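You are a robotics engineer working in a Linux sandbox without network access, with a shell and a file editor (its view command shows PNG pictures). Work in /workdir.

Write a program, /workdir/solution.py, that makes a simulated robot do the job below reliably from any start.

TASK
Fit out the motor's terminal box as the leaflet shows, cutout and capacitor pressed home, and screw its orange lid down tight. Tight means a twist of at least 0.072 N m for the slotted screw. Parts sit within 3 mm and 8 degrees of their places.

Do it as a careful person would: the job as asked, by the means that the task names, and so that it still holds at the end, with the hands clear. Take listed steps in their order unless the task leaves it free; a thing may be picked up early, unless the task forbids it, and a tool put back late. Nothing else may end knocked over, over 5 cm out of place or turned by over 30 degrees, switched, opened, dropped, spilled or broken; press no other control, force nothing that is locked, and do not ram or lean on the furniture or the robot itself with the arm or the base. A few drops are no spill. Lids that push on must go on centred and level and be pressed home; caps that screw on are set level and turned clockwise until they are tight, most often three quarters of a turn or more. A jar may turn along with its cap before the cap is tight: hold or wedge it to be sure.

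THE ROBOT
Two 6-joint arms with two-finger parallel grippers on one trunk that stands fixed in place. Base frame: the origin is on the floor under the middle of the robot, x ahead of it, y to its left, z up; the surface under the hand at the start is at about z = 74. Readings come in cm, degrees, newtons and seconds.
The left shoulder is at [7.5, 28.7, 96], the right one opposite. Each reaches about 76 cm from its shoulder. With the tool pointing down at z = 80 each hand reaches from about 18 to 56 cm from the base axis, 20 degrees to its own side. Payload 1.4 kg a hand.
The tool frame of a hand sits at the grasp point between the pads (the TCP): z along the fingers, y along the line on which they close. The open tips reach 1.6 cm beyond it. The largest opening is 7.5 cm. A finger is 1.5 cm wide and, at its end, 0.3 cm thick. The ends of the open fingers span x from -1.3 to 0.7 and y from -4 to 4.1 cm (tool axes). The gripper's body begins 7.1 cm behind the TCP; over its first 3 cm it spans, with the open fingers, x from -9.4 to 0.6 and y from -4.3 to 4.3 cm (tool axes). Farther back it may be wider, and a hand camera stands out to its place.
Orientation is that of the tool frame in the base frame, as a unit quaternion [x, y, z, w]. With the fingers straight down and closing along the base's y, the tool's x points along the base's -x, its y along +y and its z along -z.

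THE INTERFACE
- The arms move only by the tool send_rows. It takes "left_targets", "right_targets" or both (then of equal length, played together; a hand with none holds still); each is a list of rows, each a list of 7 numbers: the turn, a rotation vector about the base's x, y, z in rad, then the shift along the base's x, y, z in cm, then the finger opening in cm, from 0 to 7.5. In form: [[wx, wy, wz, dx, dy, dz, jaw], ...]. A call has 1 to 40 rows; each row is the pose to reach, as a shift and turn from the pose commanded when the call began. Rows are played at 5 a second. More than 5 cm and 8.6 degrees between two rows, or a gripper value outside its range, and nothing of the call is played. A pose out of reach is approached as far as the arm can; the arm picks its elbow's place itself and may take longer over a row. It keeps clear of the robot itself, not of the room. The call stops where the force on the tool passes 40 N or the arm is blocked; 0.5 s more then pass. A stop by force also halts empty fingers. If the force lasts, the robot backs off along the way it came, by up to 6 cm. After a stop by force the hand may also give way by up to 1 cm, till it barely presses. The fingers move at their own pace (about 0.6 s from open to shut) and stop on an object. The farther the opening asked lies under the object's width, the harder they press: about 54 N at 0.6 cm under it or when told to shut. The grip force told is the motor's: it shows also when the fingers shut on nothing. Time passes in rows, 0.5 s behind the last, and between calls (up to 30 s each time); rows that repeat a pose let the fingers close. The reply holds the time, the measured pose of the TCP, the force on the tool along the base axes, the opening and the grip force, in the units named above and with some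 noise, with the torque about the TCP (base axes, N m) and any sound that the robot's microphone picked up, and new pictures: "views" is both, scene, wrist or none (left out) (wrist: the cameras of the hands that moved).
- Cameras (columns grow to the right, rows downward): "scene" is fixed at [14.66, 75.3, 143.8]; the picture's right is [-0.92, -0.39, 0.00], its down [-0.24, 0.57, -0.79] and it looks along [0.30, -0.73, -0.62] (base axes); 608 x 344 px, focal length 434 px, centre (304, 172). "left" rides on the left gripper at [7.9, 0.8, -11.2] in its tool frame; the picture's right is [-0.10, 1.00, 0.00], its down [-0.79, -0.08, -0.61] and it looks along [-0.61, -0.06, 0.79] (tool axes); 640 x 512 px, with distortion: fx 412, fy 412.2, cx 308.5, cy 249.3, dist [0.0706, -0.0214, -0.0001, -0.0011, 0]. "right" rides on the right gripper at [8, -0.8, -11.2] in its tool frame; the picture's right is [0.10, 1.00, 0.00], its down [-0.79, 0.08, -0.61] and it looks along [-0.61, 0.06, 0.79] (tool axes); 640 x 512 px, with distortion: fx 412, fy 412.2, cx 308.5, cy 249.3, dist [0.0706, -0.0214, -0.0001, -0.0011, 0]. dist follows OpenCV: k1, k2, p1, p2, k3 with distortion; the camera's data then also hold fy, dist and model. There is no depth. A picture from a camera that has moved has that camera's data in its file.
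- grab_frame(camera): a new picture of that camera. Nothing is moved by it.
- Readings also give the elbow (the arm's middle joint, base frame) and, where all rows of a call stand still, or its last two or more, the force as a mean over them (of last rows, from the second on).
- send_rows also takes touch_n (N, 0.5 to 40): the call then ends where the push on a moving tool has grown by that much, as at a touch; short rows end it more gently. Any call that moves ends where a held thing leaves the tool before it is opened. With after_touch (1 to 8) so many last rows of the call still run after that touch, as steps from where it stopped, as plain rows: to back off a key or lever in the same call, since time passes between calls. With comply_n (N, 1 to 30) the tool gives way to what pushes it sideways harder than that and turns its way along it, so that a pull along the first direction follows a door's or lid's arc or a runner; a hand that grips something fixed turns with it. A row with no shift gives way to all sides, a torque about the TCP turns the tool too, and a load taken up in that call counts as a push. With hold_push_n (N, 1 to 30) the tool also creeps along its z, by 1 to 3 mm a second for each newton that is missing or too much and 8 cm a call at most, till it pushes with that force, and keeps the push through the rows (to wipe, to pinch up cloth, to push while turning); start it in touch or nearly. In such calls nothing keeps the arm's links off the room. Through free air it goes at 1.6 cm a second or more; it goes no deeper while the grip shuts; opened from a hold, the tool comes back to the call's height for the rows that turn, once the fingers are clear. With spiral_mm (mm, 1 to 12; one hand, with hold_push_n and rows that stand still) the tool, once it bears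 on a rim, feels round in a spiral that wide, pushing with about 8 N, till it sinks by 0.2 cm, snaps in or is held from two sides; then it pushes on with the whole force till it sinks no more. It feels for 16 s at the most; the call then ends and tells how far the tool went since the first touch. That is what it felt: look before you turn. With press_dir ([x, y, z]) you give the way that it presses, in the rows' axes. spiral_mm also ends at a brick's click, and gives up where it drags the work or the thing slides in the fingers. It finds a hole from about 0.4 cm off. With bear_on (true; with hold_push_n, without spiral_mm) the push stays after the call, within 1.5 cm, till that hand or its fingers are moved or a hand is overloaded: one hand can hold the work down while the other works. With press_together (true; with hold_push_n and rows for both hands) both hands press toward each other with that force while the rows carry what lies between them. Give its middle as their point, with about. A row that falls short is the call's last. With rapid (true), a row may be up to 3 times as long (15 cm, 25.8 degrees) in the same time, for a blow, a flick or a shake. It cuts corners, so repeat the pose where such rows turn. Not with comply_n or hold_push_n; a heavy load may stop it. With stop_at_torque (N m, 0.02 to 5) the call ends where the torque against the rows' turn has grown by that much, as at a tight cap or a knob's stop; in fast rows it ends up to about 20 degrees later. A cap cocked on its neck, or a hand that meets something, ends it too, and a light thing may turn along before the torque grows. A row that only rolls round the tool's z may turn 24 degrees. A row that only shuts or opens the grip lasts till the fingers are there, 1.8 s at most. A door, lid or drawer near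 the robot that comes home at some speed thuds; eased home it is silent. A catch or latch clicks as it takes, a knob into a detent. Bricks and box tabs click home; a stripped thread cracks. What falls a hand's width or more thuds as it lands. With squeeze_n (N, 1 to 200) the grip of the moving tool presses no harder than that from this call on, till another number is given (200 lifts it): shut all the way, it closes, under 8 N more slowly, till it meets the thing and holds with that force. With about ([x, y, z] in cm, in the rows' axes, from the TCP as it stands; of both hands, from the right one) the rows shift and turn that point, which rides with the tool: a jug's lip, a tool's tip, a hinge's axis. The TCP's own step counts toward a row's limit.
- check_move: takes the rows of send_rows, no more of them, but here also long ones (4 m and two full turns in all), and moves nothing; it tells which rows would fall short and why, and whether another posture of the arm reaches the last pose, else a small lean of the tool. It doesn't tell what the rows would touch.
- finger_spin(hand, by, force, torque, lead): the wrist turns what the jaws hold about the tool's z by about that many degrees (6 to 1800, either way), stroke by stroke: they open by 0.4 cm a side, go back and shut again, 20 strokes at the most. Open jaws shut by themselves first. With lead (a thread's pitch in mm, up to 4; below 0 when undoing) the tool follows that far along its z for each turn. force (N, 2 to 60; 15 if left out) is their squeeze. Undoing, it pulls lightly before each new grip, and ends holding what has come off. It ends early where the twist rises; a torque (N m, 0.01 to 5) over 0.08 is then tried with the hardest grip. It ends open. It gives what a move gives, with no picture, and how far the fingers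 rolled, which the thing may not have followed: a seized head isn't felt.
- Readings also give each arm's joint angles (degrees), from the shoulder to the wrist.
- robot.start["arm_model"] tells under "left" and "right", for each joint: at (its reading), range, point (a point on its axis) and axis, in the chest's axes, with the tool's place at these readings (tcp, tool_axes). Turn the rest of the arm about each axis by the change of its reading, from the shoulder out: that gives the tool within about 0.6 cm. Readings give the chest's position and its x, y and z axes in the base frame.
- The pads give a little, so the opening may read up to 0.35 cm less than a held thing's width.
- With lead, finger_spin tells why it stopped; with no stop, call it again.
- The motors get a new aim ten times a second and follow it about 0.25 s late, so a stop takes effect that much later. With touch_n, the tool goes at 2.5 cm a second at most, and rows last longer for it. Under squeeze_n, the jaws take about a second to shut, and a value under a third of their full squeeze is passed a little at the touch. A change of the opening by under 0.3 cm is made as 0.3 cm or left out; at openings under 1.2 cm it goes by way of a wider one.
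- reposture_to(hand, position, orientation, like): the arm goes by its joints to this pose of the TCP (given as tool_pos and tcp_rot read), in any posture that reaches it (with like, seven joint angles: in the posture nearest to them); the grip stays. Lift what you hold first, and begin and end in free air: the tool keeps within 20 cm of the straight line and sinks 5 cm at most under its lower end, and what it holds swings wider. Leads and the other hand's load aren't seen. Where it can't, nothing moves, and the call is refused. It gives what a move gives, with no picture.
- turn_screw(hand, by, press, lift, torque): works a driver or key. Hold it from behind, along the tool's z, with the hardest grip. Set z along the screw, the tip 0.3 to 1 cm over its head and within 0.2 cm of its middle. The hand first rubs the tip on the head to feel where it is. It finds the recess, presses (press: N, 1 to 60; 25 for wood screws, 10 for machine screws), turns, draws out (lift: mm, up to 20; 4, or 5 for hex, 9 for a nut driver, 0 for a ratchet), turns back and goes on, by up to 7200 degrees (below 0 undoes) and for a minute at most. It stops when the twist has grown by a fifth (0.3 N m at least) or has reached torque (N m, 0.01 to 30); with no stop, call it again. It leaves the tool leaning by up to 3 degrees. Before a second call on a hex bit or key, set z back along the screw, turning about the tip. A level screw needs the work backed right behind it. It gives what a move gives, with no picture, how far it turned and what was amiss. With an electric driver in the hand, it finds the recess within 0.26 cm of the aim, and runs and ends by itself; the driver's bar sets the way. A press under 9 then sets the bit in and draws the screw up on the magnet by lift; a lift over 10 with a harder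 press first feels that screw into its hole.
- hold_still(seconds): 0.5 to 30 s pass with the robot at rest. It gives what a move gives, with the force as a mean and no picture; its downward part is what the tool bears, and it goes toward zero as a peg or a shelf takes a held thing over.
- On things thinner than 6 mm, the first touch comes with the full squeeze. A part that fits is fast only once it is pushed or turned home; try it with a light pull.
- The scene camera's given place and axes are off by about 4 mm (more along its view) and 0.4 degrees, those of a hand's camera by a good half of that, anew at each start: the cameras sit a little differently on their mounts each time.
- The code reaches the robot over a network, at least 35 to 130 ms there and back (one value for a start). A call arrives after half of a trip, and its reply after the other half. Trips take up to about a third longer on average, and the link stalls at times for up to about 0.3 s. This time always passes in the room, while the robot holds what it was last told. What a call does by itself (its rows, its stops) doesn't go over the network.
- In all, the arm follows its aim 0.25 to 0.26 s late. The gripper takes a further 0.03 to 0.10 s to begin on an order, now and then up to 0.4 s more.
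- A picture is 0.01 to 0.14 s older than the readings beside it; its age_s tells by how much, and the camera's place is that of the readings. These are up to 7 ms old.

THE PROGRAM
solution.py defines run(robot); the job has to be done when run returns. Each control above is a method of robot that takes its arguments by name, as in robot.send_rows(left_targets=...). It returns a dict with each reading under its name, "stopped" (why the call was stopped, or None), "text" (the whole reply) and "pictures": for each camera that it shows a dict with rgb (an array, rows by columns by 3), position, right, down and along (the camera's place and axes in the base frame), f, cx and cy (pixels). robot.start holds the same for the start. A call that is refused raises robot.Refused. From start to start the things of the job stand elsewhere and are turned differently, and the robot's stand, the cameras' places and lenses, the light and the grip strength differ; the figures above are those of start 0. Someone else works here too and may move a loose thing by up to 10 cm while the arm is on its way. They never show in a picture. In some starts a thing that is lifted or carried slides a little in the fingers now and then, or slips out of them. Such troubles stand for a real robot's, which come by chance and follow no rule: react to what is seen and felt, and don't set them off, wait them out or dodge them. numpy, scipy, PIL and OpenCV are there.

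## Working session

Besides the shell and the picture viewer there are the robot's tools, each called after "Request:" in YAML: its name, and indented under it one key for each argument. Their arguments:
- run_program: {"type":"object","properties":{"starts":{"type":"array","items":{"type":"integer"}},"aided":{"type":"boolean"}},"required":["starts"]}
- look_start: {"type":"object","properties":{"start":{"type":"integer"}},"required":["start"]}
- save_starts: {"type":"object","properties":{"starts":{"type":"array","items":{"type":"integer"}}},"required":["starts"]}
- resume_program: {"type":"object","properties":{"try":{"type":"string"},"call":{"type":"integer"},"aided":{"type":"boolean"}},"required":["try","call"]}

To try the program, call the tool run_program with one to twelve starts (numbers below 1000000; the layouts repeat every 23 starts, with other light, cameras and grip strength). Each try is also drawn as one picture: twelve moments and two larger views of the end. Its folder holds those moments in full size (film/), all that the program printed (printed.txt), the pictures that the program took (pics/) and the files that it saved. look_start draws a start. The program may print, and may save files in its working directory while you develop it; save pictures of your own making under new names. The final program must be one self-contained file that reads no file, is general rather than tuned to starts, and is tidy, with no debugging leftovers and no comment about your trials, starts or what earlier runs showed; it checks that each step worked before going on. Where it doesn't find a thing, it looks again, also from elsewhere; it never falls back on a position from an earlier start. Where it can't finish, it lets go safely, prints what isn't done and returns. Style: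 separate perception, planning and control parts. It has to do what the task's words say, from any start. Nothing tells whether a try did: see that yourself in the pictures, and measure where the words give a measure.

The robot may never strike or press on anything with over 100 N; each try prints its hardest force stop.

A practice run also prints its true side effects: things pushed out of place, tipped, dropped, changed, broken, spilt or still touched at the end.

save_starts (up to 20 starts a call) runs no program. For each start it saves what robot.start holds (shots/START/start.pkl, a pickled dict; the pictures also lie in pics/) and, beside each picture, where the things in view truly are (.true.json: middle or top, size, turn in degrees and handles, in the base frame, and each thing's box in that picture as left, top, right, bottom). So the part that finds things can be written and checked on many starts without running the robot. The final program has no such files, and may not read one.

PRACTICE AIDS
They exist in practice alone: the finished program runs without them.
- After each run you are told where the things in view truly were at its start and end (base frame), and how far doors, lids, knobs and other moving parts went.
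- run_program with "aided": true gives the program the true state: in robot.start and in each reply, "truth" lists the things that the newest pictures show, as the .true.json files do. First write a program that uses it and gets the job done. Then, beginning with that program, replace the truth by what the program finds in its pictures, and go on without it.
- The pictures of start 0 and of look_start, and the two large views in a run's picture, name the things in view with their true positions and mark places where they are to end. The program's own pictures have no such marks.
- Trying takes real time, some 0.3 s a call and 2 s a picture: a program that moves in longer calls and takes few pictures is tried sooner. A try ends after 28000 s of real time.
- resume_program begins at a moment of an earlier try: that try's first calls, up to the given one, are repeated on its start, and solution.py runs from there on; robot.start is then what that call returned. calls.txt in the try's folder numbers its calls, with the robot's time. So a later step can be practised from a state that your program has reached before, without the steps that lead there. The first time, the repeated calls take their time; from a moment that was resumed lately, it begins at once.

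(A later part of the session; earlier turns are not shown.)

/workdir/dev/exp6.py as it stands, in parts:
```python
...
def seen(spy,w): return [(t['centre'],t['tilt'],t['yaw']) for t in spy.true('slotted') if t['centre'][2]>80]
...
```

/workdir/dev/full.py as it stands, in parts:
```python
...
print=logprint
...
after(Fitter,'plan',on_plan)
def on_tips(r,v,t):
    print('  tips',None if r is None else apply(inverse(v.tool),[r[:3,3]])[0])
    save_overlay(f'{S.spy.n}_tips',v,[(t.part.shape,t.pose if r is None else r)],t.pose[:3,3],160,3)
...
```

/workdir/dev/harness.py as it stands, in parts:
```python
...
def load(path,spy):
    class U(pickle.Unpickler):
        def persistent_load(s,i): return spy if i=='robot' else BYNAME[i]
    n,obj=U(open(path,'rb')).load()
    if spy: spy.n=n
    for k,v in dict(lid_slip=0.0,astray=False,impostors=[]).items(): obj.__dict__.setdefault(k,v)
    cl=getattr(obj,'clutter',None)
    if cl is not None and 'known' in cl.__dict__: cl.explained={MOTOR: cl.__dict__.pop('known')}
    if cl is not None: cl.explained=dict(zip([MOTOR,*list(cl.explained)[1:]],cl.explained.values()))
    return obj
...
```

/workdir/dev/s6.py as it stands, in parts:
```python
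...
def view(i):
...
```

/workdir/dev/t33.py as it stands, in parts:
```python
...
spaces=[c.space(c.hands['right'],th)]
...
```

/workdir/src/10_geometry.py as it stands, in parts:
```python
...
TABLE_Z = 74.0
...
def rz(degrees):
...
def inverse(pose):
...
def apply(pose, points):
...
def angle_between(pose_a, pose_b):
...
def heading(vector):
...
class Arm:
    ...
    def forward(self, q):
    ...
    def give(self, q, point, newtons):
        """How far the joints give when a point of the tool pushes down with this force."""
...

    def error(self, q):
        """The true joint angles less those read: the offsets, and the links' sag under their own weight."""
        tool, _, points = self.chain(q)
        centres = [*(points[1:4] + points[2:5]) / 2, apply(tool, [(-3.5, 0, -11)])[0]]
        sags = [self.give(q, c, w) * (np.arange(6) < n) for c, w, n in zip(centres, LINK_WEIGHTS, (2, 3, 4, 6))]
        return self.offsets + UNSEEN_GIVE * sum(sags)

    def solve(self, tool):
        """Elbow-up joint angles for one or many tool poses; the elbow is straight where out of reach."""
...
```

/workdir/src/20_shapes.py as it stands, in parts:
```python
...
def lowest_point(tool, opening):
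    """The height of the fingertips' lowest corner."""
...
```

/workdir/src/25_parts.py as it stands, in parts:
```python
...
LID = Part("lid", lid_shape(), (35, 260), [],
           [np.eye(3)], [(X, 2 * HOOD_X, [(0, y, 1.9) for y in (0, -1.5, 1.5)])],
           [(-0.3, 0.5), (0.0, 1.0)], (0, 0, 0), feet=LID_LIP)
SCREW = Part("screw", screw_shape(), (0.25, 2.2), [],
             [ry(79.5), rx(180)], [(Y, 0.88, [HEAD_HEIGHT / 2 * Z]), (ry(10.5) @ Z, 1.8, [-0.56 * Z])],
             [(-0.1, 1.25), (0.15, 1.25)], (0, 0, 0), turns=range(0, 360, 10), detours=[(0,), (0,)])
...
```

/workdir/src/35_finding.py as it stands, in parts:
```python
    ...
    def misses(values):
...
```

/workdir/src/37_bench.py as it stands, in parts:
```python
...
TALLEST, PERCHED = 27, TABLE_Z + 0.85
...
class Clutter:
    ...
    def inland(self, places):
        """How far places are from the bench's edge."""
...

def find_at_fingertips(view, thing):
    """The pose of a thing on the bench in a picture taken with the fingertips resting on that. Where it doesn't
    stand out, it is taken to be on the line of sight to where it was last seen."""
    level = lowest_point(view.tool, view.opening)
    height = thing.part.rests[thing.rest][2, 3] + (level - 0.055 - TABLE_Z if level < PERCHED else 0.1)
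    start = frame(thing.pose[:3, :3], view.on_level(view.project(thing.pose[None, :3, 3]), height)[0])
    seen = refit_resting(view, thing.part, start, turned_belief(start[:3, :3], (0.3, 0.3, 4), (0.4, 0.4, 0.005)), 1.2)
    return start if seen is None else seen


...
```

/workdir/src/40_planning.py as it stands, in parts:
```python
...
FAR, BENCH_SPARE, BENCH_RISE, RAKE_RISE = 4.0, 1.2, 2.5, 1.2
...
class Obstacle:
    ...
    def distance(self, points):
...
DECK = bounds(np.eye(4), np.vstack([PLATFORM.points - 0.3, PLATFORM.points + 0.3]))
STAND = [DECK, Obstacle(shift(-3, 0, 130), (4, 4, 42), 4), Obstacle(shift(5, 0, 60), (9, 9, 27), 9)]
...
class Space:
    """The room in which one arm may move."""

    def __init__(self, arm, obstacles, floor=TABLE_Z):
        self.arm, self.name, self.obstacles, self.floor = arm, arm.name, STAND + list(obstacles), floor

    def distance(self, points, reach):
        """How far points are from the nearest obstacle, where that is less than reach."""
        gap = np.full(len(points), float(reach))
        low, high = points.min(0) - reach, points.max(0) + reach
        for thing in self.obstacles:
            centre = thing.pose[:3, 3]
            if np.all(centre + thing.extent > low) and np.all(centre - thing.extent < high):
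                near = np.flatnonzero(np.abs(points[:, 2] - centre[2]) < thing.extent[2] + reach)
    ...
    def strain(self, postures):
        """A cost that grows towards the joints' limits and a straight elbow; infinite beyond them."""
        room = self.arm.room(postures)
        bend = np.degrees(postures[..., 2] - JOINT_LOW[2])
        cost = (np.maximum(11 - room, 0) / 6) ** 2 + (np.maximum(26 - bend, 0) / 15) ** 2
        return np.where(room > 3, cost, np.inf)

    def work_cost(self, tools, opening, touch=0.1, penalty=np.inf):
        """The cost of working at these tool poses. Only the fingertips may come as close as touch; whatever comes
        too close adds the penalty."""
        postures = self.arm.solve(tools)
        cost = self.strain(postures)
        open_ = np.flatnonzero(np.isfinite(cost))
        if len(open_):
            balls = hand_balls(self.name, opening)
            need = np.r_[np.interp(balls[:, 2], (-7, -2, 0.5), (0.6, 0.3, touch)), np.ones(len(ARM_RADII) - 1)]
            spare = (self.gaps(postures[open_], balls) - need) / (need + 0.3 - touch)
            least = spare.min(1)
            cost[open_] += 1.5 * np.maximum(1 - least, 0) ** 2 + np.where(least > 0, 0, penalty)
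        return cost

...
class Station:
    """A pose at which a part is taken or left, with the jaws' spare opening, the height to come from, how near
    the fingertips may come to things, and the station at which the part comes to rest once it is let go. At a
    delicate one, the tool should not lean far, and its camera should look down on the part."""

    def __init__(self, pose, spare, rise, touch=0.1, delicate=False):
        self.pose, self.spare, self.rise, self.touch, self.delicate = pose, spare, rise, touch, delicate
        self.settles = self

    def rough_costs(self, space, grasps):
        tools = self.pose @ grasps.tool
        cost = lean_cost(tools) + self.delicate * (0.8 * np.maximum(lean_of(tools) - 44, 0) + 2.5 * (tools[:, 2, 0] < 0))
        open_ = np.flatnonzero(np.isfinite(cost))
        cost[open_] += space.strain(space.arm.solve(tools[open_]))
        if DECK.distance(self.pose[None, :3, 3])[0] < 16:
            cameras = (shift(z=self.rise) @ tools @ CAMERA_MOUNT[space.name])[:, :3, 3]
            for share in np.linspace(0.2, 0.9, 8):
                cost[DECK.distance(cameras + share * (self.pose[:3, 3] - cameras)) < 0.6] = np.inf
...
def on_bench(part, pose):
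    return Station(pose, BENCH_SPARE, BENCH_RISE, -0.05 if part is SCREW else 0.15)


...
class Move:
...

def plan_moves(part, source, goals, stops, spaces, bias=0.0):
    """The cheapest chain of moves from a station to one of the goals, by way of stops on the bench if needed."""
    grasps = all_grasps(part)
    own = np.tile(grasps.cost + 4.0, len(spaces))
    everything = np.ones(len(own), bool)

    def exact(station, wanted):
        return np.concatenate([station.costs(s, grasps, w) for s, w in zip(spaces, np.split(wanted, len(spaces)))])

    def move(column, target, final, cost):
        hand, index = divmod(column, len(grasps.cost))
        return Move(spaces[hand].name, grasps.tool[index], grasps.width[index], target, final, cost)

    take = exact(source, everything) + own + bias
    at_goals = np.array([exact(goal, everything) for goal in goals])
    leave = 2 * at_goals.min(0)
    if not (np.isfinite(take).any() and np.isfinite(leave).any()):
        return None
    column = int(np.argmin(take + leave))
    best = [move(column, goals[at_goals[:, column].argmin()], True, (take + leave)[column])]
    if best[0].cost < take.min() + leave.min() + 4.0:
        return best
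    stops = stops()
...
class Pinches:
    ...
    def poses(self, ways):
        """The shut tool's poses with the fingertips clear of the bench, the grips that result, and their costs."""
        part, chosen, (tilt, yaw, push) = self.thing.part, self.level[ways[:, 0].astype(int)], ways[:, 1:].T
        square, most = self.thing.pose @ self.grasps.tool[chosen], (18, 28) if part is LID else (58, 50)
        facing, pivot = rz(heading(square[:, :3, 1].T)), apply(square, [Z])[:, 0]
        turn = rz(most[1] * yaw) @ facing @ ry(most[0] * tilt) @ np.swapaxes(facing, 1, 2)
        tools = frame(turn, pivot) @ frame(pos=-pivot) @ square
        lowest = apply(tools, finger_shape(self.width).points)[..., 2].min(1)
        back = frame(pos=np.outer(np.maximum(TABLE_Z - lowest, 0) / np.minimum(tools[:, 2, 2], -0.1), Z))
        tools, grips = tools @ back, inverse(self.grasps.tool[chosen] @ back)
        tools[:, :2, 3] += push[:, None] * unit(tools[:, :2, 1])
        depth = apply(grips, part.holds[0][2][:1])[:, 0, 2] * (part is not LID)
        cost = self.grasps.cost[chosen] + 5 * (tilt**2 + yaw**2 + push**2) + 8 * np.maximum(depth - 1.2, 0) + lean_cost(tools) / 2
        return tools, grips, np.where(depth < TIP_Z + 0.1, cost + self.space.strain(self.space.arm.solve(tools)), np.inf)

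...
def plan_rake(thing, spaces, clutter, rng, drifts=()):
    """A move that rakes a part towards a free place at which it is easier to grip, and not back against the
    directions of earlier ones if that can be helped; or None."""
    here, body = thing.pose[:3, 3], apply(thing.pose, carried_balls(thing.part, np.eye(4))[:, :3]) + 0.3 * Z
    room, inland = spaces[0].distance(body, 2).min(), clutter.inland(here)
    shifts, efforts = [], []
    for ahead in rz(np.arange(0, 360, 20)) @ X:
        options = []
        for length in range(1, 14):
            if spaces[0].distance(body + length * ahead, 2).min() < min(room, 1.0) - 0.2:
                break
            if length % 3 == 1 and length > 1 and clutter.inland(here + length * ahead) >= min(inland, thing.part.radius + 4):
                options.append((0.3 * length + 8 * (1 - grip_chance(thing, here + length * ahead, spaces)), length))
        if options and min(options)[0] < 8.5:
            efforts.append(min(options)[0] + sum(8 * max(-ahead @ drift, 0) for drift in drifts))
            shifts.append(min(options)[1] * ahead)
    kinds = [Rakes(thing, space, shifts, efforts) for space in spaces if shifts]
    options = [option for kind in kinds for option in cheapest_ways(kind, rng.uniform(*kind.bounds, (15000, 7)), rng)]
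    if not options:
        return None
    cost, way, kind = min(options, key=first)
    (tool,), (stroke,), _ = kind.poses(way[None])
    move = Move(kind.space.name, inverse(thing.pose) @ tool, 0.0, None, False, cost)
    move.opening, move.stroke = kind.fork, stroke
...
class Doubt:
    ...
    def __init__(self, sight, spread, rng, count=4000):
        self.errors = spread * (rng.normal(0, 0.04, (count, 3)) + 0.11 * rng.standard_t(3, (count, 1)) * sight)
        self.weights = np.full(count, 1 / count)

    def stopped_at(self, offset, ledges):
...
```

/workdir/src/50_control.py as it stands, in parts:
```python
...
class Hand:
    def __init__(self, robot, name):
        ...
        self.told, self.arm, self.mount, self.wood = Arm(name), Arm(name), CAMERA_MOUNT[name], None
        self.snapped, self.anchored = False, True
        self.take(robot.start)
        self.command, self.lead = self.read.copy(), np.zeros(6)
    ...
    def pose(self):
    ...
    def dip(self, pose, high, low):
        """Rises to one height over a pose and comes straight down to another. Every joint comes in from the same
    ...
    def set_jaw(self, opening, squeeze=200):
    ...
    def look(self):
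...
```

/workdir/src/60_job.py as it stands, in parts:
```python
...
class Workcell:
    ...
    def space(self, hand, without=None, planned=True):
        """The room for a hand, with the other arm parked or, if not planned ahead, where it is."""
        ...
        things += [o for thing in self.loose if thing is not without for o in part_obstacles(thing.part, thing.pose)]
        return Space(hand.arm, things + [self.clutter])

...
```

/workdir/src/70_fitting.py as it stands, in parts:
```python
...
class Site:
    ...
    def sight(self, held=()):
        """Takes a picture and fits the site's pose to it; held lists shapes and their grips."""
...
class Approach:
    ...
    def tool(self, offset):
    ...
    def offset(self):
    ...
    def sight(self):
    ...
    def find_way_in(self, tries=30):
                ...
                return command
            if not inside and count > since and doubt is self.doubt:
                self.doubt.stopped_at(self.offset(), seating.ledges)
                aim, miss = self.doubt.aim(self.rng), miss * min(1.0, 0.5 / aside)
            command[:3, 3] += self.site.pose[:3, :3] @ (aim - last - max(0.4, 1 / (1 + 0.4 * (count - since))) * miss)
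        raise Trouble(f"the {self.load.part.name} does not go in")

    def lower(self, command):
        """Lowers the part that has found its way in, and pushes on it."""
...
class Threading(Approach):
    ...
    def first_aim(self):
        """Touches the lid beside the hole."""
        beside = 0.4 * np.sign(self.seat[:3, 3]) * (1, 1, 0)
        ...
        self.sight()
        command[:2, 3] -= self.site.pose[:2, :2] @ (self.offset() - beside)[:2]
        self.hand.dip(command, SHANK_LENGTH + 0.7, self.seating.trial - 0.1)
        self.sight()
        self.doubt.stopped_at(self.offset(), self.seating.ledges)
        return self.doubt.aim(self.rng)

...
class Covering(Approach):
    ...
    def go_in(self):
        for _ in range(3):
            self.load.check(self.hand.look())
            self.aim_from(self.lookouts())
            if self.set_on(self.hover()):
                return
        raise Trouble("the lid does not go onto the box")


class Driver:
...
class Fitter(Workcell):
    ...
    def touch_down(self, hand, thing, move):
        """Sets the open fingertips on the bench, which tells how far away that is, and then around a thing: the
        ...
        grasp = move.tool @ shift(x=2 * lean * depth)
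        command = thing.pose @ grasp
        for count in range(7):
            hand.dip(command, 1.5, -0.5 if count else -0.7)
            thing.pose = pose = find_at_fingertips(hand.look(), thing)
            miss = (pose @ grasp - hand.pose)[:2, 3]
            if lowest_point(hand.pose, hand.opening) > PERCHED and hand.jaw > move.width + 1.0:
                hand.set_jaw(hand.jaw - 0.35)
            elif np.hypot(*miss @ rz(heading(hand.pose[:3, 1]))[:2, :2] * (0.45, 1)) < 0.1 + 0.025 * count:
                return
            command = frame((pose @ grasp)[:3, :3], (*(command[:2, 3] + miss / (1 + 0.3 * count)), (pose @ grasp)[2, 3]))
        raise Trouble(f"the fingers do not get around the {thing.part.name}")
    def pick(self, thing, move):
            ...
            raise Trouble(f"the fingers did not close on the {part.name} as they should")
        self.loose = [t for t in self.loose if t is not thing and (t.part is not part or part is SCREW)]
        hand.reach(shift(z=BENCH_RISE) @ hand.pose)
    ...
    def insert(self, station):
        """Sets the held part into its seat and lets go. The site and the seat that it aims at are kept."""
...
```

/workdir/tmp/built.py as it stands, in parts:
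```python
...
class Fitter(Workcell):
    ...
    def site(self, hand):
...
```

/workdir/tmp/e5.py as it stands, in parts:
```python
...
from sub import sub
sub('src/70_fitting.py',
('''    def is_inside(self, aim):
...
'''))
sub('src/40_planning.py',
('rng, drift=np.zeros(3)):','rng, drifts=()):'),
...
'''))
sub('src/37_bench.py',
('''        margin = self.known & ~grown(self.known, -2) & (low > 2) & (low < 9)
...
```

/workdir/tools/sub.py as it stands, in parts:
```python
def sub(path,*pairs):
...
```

```bash
cd /workdir; cat tools/sub.py; python - <<'E'
import sys; sys.path.insert(0,'tools')
from sub import sub
sub('src/40_planning.py',
('''    """The room in which one arm may move."""

    def __init__(self, arm, obstacles, floor=TABLE_Z):
        self.arm, self.name, self.obstacles, self.floor = arm, arm.name, STAND + list(obstacles), floor
''','''    """The room in which one arm may move, with the tool's poses at which it has missed a part before."""

    def __init__(self, arm, obstacles, floor=TABLE_Z, misses=()):
        self.arm, self.name, self.obstacles, self.floor = arm, arm.name, STAND + list(obstacles), floor
        self.misses = misses
'''),
('''+ (np.maximum(26 - bend, 0) / 15) ** 2
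''','''+ (np.maximum(26 - bend, 0) / 15) ** 2 + (np.maximum(17 - bend, 0) / 7) ** 2
'''),
('''        cost = self.strain(postures)
        open_''','''        cost = self.strain(postures)
        for miss in self.misses:
            cost += 1.2 * (np.linalg.norm((tools - miss)[:, :3, 3], axis=1) < 3.5) * (angle_between(tools, miss) < 15)
        open_'''),
('''    the fingertips may come to things, and the station at which the part comes to rest once it is let go. At a
    delicate one, the tool should not lean far, and its camera should look down on the part."""

    def __init__(self, pose, spare, rise, touch=0.1, delicate=False):
        self.pose, self.spare, self.rise, self.touch, self.delicate = pose, spare, rise, touch, delicate
        self.settles = self
''','''    the fingertips may come to things, and the station at which the part comes to rest once it is let go. At a
    delicate one, the tool should not lean far, and its camera should look down on the part. Beyond some reach,
    the arm is too soft for fine work."""

    def __init__(self, pose, spare, rise, touch=0.1, delicate=False, reach=np.inf):
        self.pose, self.spare, self.rise, self.touch, self.delicate = pose, spare, rise, touch, delicate
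        self.reach, self.settles = reach, self
'''),
('''        open_ = np.flatnonzero(np.isfinite(cost))
        cost[open_] += space.strain(space.arm.solve(tools[open_]))
''','''        cost += 0.3 * max(np.linalg.norm((self.pose[:3, 3] - space.arm.base)[:2]) - self.reach, 0)
        open_ = np.flatnonzero(np.isfinite(cost))
        cost[open_] += space.strain(space.arm.solve(tools[open_]))
'''),
('''    return Station(pose, BENCH_SPARE, BENCH_RISE, -0.05 if part is SCREW else 0.15)
''','''    touch, reach = (-0.05, 49) if part is SCREW else (0.15, np.inf)
    return Station(pose, BENCH_SPARE, BENCH_RISE, touch, reach=reach)
'''),
('''def plan_moves(part, source, goals, stops, spaces, bias=0.0):''','''def plan_moves(part, source, goals, stops, spaces):'''),
(''' + own + bias
''',''' + own
'''),
('''(18, 28) if part is LID else (58, 50)''','''{LID: (18, 28), SCREW: (16, 50)}.get(part, (58, 50))'''),
('''            if spaces[0].distance(body + length * ahead, 2).min() < min(room, 1.0) - 0.2:
                break
''','''            if spaces[0].distance(body + length * ahead, 2).min() < min(room, 1.0) - 0.2:
                break
            if DECK.distance(here[None] + length * ahead + 8 * Z)[0] < min(headroom, 3.0) - 0.1:
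                break
'''),
('''    room, inland = spaces[0].distance(body, 2).min(), clutter.inland(here)
''','''    room, inland, headroom = spaces[0].distance(body, 2).min(), clutter.inland(here), DECK.distance(here[None] + 8 * Z)[0]
'''),
('''        self.errors = spread * (rng.normal(0, 0.04, (count, 3)) + 0.11 * rng.standard_t(3, (count, 1)) * sight)
''','''        along = 0.11 * rng.standard_t(3, (count, 1))
        self.errors = spread * (rng.normal(0, 0.04, (count, 3)) + np.where(np.abs(along) < 0.58, along, 0) * sight)
'''))
sub('src/60_job.py',
('''Space(hand.arm, things + [self.clutter])''','''Space(hand.arm, things + [self.clutter], misses=hand.misses)'''))
sub('src/50_control.py',
('''        self.snapped, self.anchored = False, True
''','''        self.snapped, self.anchored, self.misses = False, True, []
'''))
sub('src/37_bench.py',
('''def find_at_fingertips(view, thing):
    """The pose of a thing on the bench in a picture taken with the fingertips resting on that. Where it doesn't
    stand out, it is taken to be on the line of sight to where it was last seen."""
    level = lowest_point(view.tool, view.opening)
''','''def find_at_fingertips(view, thing, level):
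    """The pose of a thing on the bench, which the fingertips have felt at this level. Where it doesn't stand
    out in the picture, it is taken to be on the line of sight to where it was last seen."""
'''))
sub('src/10_geometry.py',
('''    def error(self, q):''','''    def softness(self, tool):
        """By how many cm the tool gives for each newton with which it pushes down."""
        q = self.solve(tool)
        return (tool - self.forward(q + self.give(q, tool[:3, 3], 1.0)))[2, 3]

    def error(self, q):'''))
sub('src/70_fitting.py',
('''        command = thing.pose @ grasp
        for count in range(7):
            hand.dip(command, 1.5, -0.5 if count else -0.7)
            thing.pose = pose = find_at_fingertips(hand.look(), thing)
            miss = (pose @ grasp - hand.pose)[:2, 3]
            if lowest_point(hand.pose, hand.opening) > PERCHED and hand.jaw > move.width + 1.0:
                hand.set_jaw(hand.jaw - 0.35)
            elif np.hypot(*miss @ rz(heading(hand.pose[:3, 1]))[:2, :2] * (0.45, 1)) < 0.1 + 0.025 * count:
                return
''','''        command, bench = thing.pose @ grasp, np.inf
        beyond = np.clip(2 * hand.arm.softness(command) - 0.3, 0.5, 1.2)
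        for count in range(7):
            hand.dip(command, 1.5, -beyond - 0.2 * (count == 0))
            level = lowest_point(hand.pose, hand.opening)
            hovering, bench = level > bench + 0.12, min(level, bench + 0.12)
            thing.pose = pose = find_at_fingertips(hand.look(), thing, bench)
            miss = (pose @ grasp - hand.pose)[:2, 3]
            if level > PERCHED and hand.jaw > move.width + 1.0:
                hand.set_jaw(hand.jaw - 0.35)
            elif hovering and beyond < 1.4:
                beyond += 0.3
            elif np.hypot(*miss @ rz(heading(hand.pose[:3, 1]))[:2, :2] * (0.45, 1)) < 0.1 + 0.025 * count:
                return
'''),
('''        thing.pose = pose
        if part is SCREW:
            self.touch_down(hand, thing, move)
''','''        thing.pose = pose
        hand.misses.append(pose @ move.tool)
        if part is SCREW:
            self.touch_down(hand, thing, move)
'''),
('''        self.loose = [t for t in self.loose if t is not thing and''','''        hand.misses.pop()
        self.loose = [t for t in self.loose if t is not thing and'''),
('''        """Touches the lid beside the hole."""''','''        """Touches the lid beside the hole; anew if the screw may have slid into that."""'''),
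('''        command[:2, 3] -= self.site.pose[:2, :2] @ (self.offset() - beside)[:2]
        self.hand.dip(command, SHANK_LENGTH + 0.7, self.seating.trial - 0.1)
        self.sight()
        self.doubt.stopped_at(self.offset(), self.seating.ledges)
        return''','''        for _ in range(3):
            command[:2, 3] -= self.site.pose[:2, :2] @ (self.offset() - beside)[:2]
            self.hand.dip(command, SHANK_LENGTH + 0.7, self.seating.trial - 0.1)
            self.sight()
            self.doubt.stopped_at(self.offset(), self.seating.ledges)
            if np.linalg.norm(self.offset()[:2]) > 0.33:
                break
        return'''),
('''            if not inside and count > since and doubt is self.doubt:
                self.doubt.stopped_at(self.offset(), seating.ledges)
                aim, miss = self.doubt.aim(self.rng), miss * min(1.0, 0.5 / aside)
            command[:3, 3] += self.site.pose[:3, :3] @ (aim - last - max(0.4, 1 / (1 + 0.4 * (count - since))) * miss)
''','''            if not inside and count > since and doubt is self.doubt:
                if aside < 0.7:
                    self.doubt.stopped_at(self.offset(), seating.ledges)
                aim, miss = self.doubt.aim(self.rng), miss * min(1.0, 0.5 / aside)
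            command[:3, 3] += self.site.pose[:3, :3] @ (aim - last - max(0.4, 1 / (1 + 0.4 * (count - since))) * miss)
            since += count == since < 3 and aside > 1.0
'''),
)
sub('src/25_parts.py',('(0.25, 2.2)','(0.25, 3.7)'))
sub('dev/full.py',('def on_tips(r,v,t):\n    print(\'  tips\',None if r is None else apply(inverse(v.tool),[r[:3,3]])[0])','def on_tips(r,v,t,level):\n    print(\'  tips\',None if r is None else apply(inverse(v.tool),[r[:3,3]])[0],f\'lv{lowest_point(v.tool,v.opening)-TABLE_Z:+.2f}/{level-TABLE_Z:+.2f}\'.replace(".",","))'))
sub('dev/harness.py',("    cl=getattr(obj,'clutter',None)\n","    for h in obj.hands.values(): h.__dict__.setdefault('misses',[])\n    obj.__dict__.setdefault('raked',[])\n    cl=getattr(obj,'clutter',None)\n"))
E
grep -n "def angle_between" -A5 src/10_geometry.py; cat dev/t33.py | head -40
```

```text
def sub(path,*pairs):
    s=open(path).read()
    for a,b in pairs:
        assert a in s,(path,a)
        s=s.replace(a,b)
    open(path,'w').write(s)
87:def angle_between(pose_a, pose_b):
88-    cosine = (np.sum(pose_a[..., :3, :3] * pose_b[..., :3, :3], axis=(-1, -2)) - 1) / 2
89-    return np.degrees(np.arccos(np.clip(cosine, -1, 1)))
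90-
91-
92-def heading(vector):
from harness import *
from tracer import lean
c=load('/workdir/runs/077_start149/s7.ck',None); c.drift=np.zeros(3); K=c.clutter; K.rebuild()
th=Thing(SCREW,0,SCREW.resting(0,(17.37,-36.49),0))
s6=load('/workdir/runs/077_start149/s6.ck',None); th=[t for t in s6.loose if abs(t.pose[0,3]-17.4)<1][0]
th=[a[1] for n,a,t in records('077_start149','find_again',[344])][0]; print(th.pose.round(2)); c.loose=[t for t in c.loose if abs(t.pose[0,3]-16)>3]
H=(K.field==0).sum(2); i,j=K.cell(np.array([17,-36.5,0])); print(H[i-2:i+6,j-8:j+9][::-1,::-1])
spaces=[c.space(c.hands['right'],th)]
for K.slack in (0,0.7,1.5):
    t0=time.time()
    stops=bench_stops(SCREW,(0,),spaces[0],K,c.box)
    for mv in (plan_fetch(th,stops,spaces,c.rng),plan_rake(th,spaces,K,c.rng)):
        if mv is None: print(K.slack,None); continue
        T=th.pose@mv.tool
        print(K.slack,f'cost {mv.cost:.1f} lean {lean(T)} w {mv.width} open {mv.opening}','z',T[:3,2].round(2),'y',T[:3,1].round(2),'tip',apply(T,[TIP_Z*Z])[0].round(2),mv.stroke,round(time.time()-t0))
```

```bash
cd /workdir && ls src dev tools && wc -l src/*.py && cat dev/t33.py && cat dev/harness.py
```

```text
dev:
__pycache__
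akin.py
bias.py
boxba.py
boxobs.py
caldbg.py
calls.py
chain.py
cmdtrack.py
edge.py
errfit.py
errfit2.py
ex.py
exp.py
exp1.py
exp10.py
exp11.py
exp12.py
exp13.py
exp14.py
exp15.py
exp16.py
exp17.py
exp18.py
exp19.py
exp2.py
exp20.py
exp21.py
exp22.py
exp23.py
exp24.py
exp25.py
exp26.py
exp27.py
exp3.py
exp30.py
exp4.py
exp5.py
exp6.py
exp7.py
exp8.py
exp9.py
findtest.py
fingerfit.py
fitbox.py
fric.py
full.py
g5.py
hard.py
hard2.py
harness.py
heldset.py
kin.py
leaf.py
leaf2.py
lib.py
lidba.py
measure.py
mounts.py
part.py
partba.py
pics.py
plantest.py
plat.py
refresh.py
resurvey.py
run1.py
s6.py
sag.py
sag2.py
sag3.py
scr1.py
scr2.py
scr3.py
scr4.py
scr5.py
scr6.py
scr7.py
short.py
showmap.py
spyshow.py
stress.py
sv.py
t1.py
t10.py
t11.py
t12.py
t13.py
t14.py
t15.py
t16.py
t17.py
t18.py
t19.py
t2.py
t20.py
t21.py
t22.py
t23.py
t24.py
t25.py
t26.py
t27.py
t28.py
t29.py
t3.py
t30.py
t31.py
t32.py
t33.py
t34.py
t35.py
t36.py
t37.py
t4.py
t40.py
t41.py
t42.py
t43.py
t5.py
t6.py
t7.py
t8.py
t9.py
tracer.py
upto.py
vis0.py
why.py
why2.py

src:
00_header.txt
10_geometry.py
20_shapes.py
25_parts.py
30_vision.py
35_finding.py
37_bench.py
40_planning.py
50_control.py
60_job.py
70_fitting.py
80_steps.py

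tools:
__pycache__
build.py
ins.py
lg.sh
mode.sh
pickstats.py
plot.py
relstats.py
relstats2.py
screwstats.py
sheet.py
snaps.py
sub.py
   197 src/10_geometry.py
   198 src/20_shapes.py
   110 src/25_parts.py
   228 src/30_vision.py
   122 src/35_finding.py
   443 src/37_bench.py
   717 src/40_planning.py
   184 src/50_control.py
   273 src/60_job.py
   563 src/70_fitting.py
   220 src/80_steps.py
  3255 total
from harness import *
from tracer import lean
c=load('/workdir/runs/077_start149/s7.ck',None); c.drift=np.zeros(3); K=c.clutter; K.rebuild()
th=Thing(SCREW,0,SCREW.resting(0,(17.37,-36.49),0))
s6=load('/workdir/runs/077_start149/s6.ck',None); th=[t for t in s6.loose if abs(t.pose[0,3]-17.4)<1][0]
th=[a[1] for n,a,t in records('077_start149','find_again',[344])][0]; print(th.pose.round(2)); c.loose=[t for t in c.loose if abs(t.pose[0,3]-16)>3]
H=(K.field==0).sum(2); i,j=K.cell(np.array([17,-36.5,0])); print(H[i-2:i+6,j-8:j+9][::-1,::-1])
spaces=[c.space(c.hands['right'],th)]
for K.slack in (0,0.7,1.5):
    t0=time.time()
    stops=bench_stops(SCREW,(0,),spaces[0],K,c.box)
    for mv in (plan_fetch(th,stops,spaces,c.rng),plan_rake(th,spaces,K,c.rng)):
        if mv is None: print(K.slack,None); continue
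        T=th.pose@mv.tool
        print(K.slack,f'cost {mv.cost:.1f} lean {lean(T)} w {mv.width} open {mv.opening}','z',T[:3,2].round(2),'y',T[:3,1].round(2),'tip',apply(T,[TIP_Z*Z])[0].round(2),mv.stroke,round(time.time()-t0))
import lib, pickle, io, os, time, json
from lib import *
class Spy:
    """wraps the robot: counts calls, logs replies, keeps the truth"""
    cap=6000
    def __init__(s,robot,n=0):
        s.r=robot; s.start=robot.start; s.n=n; s.log=[]; s.Refused=robot.Refused; s.truth=robot.start.get('truth'); s.t=robot.start.get('time',0); s.last=robot.start; s.tag=''; s.all={}
    def __getattr__(s,k):
        f=getattr(s.r,k)
        def call(**kw):
            if s.t>Spy.cap: raise TimeoutError(f'cap at {s.t}')
            r=f(**kw); s.n+=1
            if r.get('pictures') and 'truth' in r: s.truth=r['truth']; s.all.update({(t['name'],tuple(np.round(t['centre']))):t for t in s.truth})
            s.t=r.get('time',s.t); s.last=r
            extra=note(r)
            if extra and k!='grab_frame': print(f'  [{s.n} t={s.t}] {extra[:260]}')
            q={a:b for a,b in r.items() if a not in ('pictures','truth')}
            s.log.append((s.n,k,kw,q,s.tag))
            return r
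        return call
    def save(s): pickle.dump(s.log,open('spy.pkl','wb'))
    def true(s,name): return [t for t in s.truth or [] if name in t['name']]
def note(r):
    return ' | '.join(l for l in r['text'].split('\n') if l.strip() and not any(l.startswith(p) for p in ('time:','left_','right_','chest','stops so far','left joints','right joints')))
BYNAME={p.name:p for p in PARTS}
class P(pickle.Pickler):
    def persistent_id(s,o): return 'robot' if isinstance(o,Spy) else o.name if isinstance(o,Part) else None
def dump(obj,spy,name):
    with open(f'{name}.ck','wb') as f: P(f).dump((spy.n,obj))
    print(f'CHECKPOINT {name} call {spy.n} t={spy.t}')
def load(path,spy):
    class U(pickle.Unpickler):
        def persistent_load(s,i): return spy if i=='robot' else BYNAME[i]
    n,obj=U(open(path,'rb')).load()
    if spy: spy.n=n
    for k,v in dict(lid_slip=0.0,astray=False,impostors=[]).items(): obj.__dict__.setdefault(k,v)
    for h in obj.hands.values(): h.__dict__.setdefault('misses',[])
    obj.__dict__.setdefault('raked',[])
    cl=getattr(obj,'clutter',None)
    if cl is not None and 'known' in cl.__dict__: cl.explained={MOTOR: cl.__dict__.pop('known')}
    if cl is not None: cl.explained=dict(zip([MOTOR,*list(cl.explained)[1:]],cl.explained.values()))
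    return obj
def spylog(run):
    L=pickle.load(open(f'/workdir/runs/{run}/spy.pkl','rb'))
    for e in L:
        for p in e[3].get('pictures',{}).values(): p['rgb']=cv2.imdecode(p['rgb'],1)
    return L
def save_overlay(name,view,items,centre=None,size=200,sc=3):
    crop=None if centre is None else (*view.project(np.array([centre]))[0],size,size)
    cv2.imwrite(f'{name}.jpg',overlay(view,items,sc if crop else 1,crop,.65))
def true_box(spy):
    m=spy.true('motor')[0]; return frame(rz(m['yaw']+90),[*m['centre'][:2],88.6])@shift(0,.9,0)
def resume(robot,path):
    spy=Spy(robot); c=load(path,spy)
    for h in c.hands.values(): h.take(spy.start)
    return spy,c
def checkpoints():
    import glob,re
    out=[]
    for p in sorted(glob.glob('/workdir/runs/*/printed.txt')+glob.glob('/workdir/runs/*/log.txt'),reverse=True):
        if int(p.split('/')[-2][:3])>=53:
            for name,n,t in re.findall(r'CHECKPOINT (\S+) call (\d+) t=([\d.]+)',open(p).read()):
                if os.path.exists(os.path.dirname(p)+'/'+name+'.ck'): out.append((p.split('/')[-2],name,int(n),float(t)))
    return out
def surveyed(n):
    r=[c for c in checkpoints() if c[0].endswith(f'_start{n}') and c[1]=='survey'][0]; return load(f'/workdir/runs/{r[0]}/survey.ck',None)
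def matching(robot):
    for r,name,n,t in sorted(checkpoints(),key=lambda c:abs(c[3]-robot.start['time']))[:6]:
        c=load(f'/workdir/runs/{r}/{name}.ck',None)
        if all(np.allclose(h.reply[k+'_tool_pos'],robot.start[k+'_tool_pos'],atol=.4) for k,h in c.hands.items()): return f'/workdir/runs/{r}/{name}.ck'
SHAPES={'BOX':BOX,'CLOSED':closed_box(0.0),'WALLS':WALLS,'HEAD':HEAD,**{p.name+' shape':p.shape for p in PARTS}}
class Light(pickle.Pickler):
    def persistent_id(s,o):
        if isinstance(o,Part): return ('part',o.name)
        if isinstance(o,Shape): return next((('shape',k) for k,v in SHAPES.items() if v is o),None)
        if isinstance(o,View) and hasattr(o,'call'): return ('view',{k:v for k,v in o.__dict__.items() if k not in('rgb','blind')})
@functools.lru_cache(None)
def pic_files(run):
    calls=[int(l.split()[0]) for l in open(f'/workdir/runs/{run}/calls.txt') if 'grab_frame' in l]
    files=sorted((p for p in glob.glob(f'/workdir/runs/{run}/pics/*.png') if not os.path.basename(p).startswith('000')),key=lambda p:int(os.path.basename(p).split('_')[0]))
    return dict(zip(calls[::-1],files[::-1]))
def rebuild_view(run,d):
    v=View.__new__(View); v.__dict__.update(d); v.rgb=cv2.imread(pic_files(run)[v.call])[...,::-1].copy()
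    v.blind=v.paint(finger_shape(v.opening,np.vstack([FINGER,FINGER_ROOT[1:]])),v.tool,3); v.blind[BODY_ROW:]=True
    return v
def records(run,name,calls=None):
    """(call, args, truth) of the recorded perception calls"""
    class U(pickle.Unpickler):
        def persistent_load(s,i): return BYNAME[i[1]] if i[0]=='part' else SHAPES[i[1]] if i[0]=='shape' else rebuild_view(run,i[1])
    with open(f'/workdir/runs/{run}/records.pkl','rb') as f:
        while True:
            try: k,n,blob=pickle.load(f)
            except EOFError: return
            if k==name and (calls is None or n in calls): yield (n,*U(io.BytesIO(blob)).load())
def view_at(run,n,c,opening=7.5):
    p=pic_files(run)[n][:-3]+'json'; d=json.load(open(p)); d['rgb']=cv2.imread(p[:-4]+'png')[...,::-1]
    h=c.hands['left' if 'left' in p else 'right']; v=View(d); v.read=h.told.solve(v.pose@inverse(CAMERA_MOUNT[h.name])); v.hand,v.opening=h.name,opening
    return h.place(v)
```

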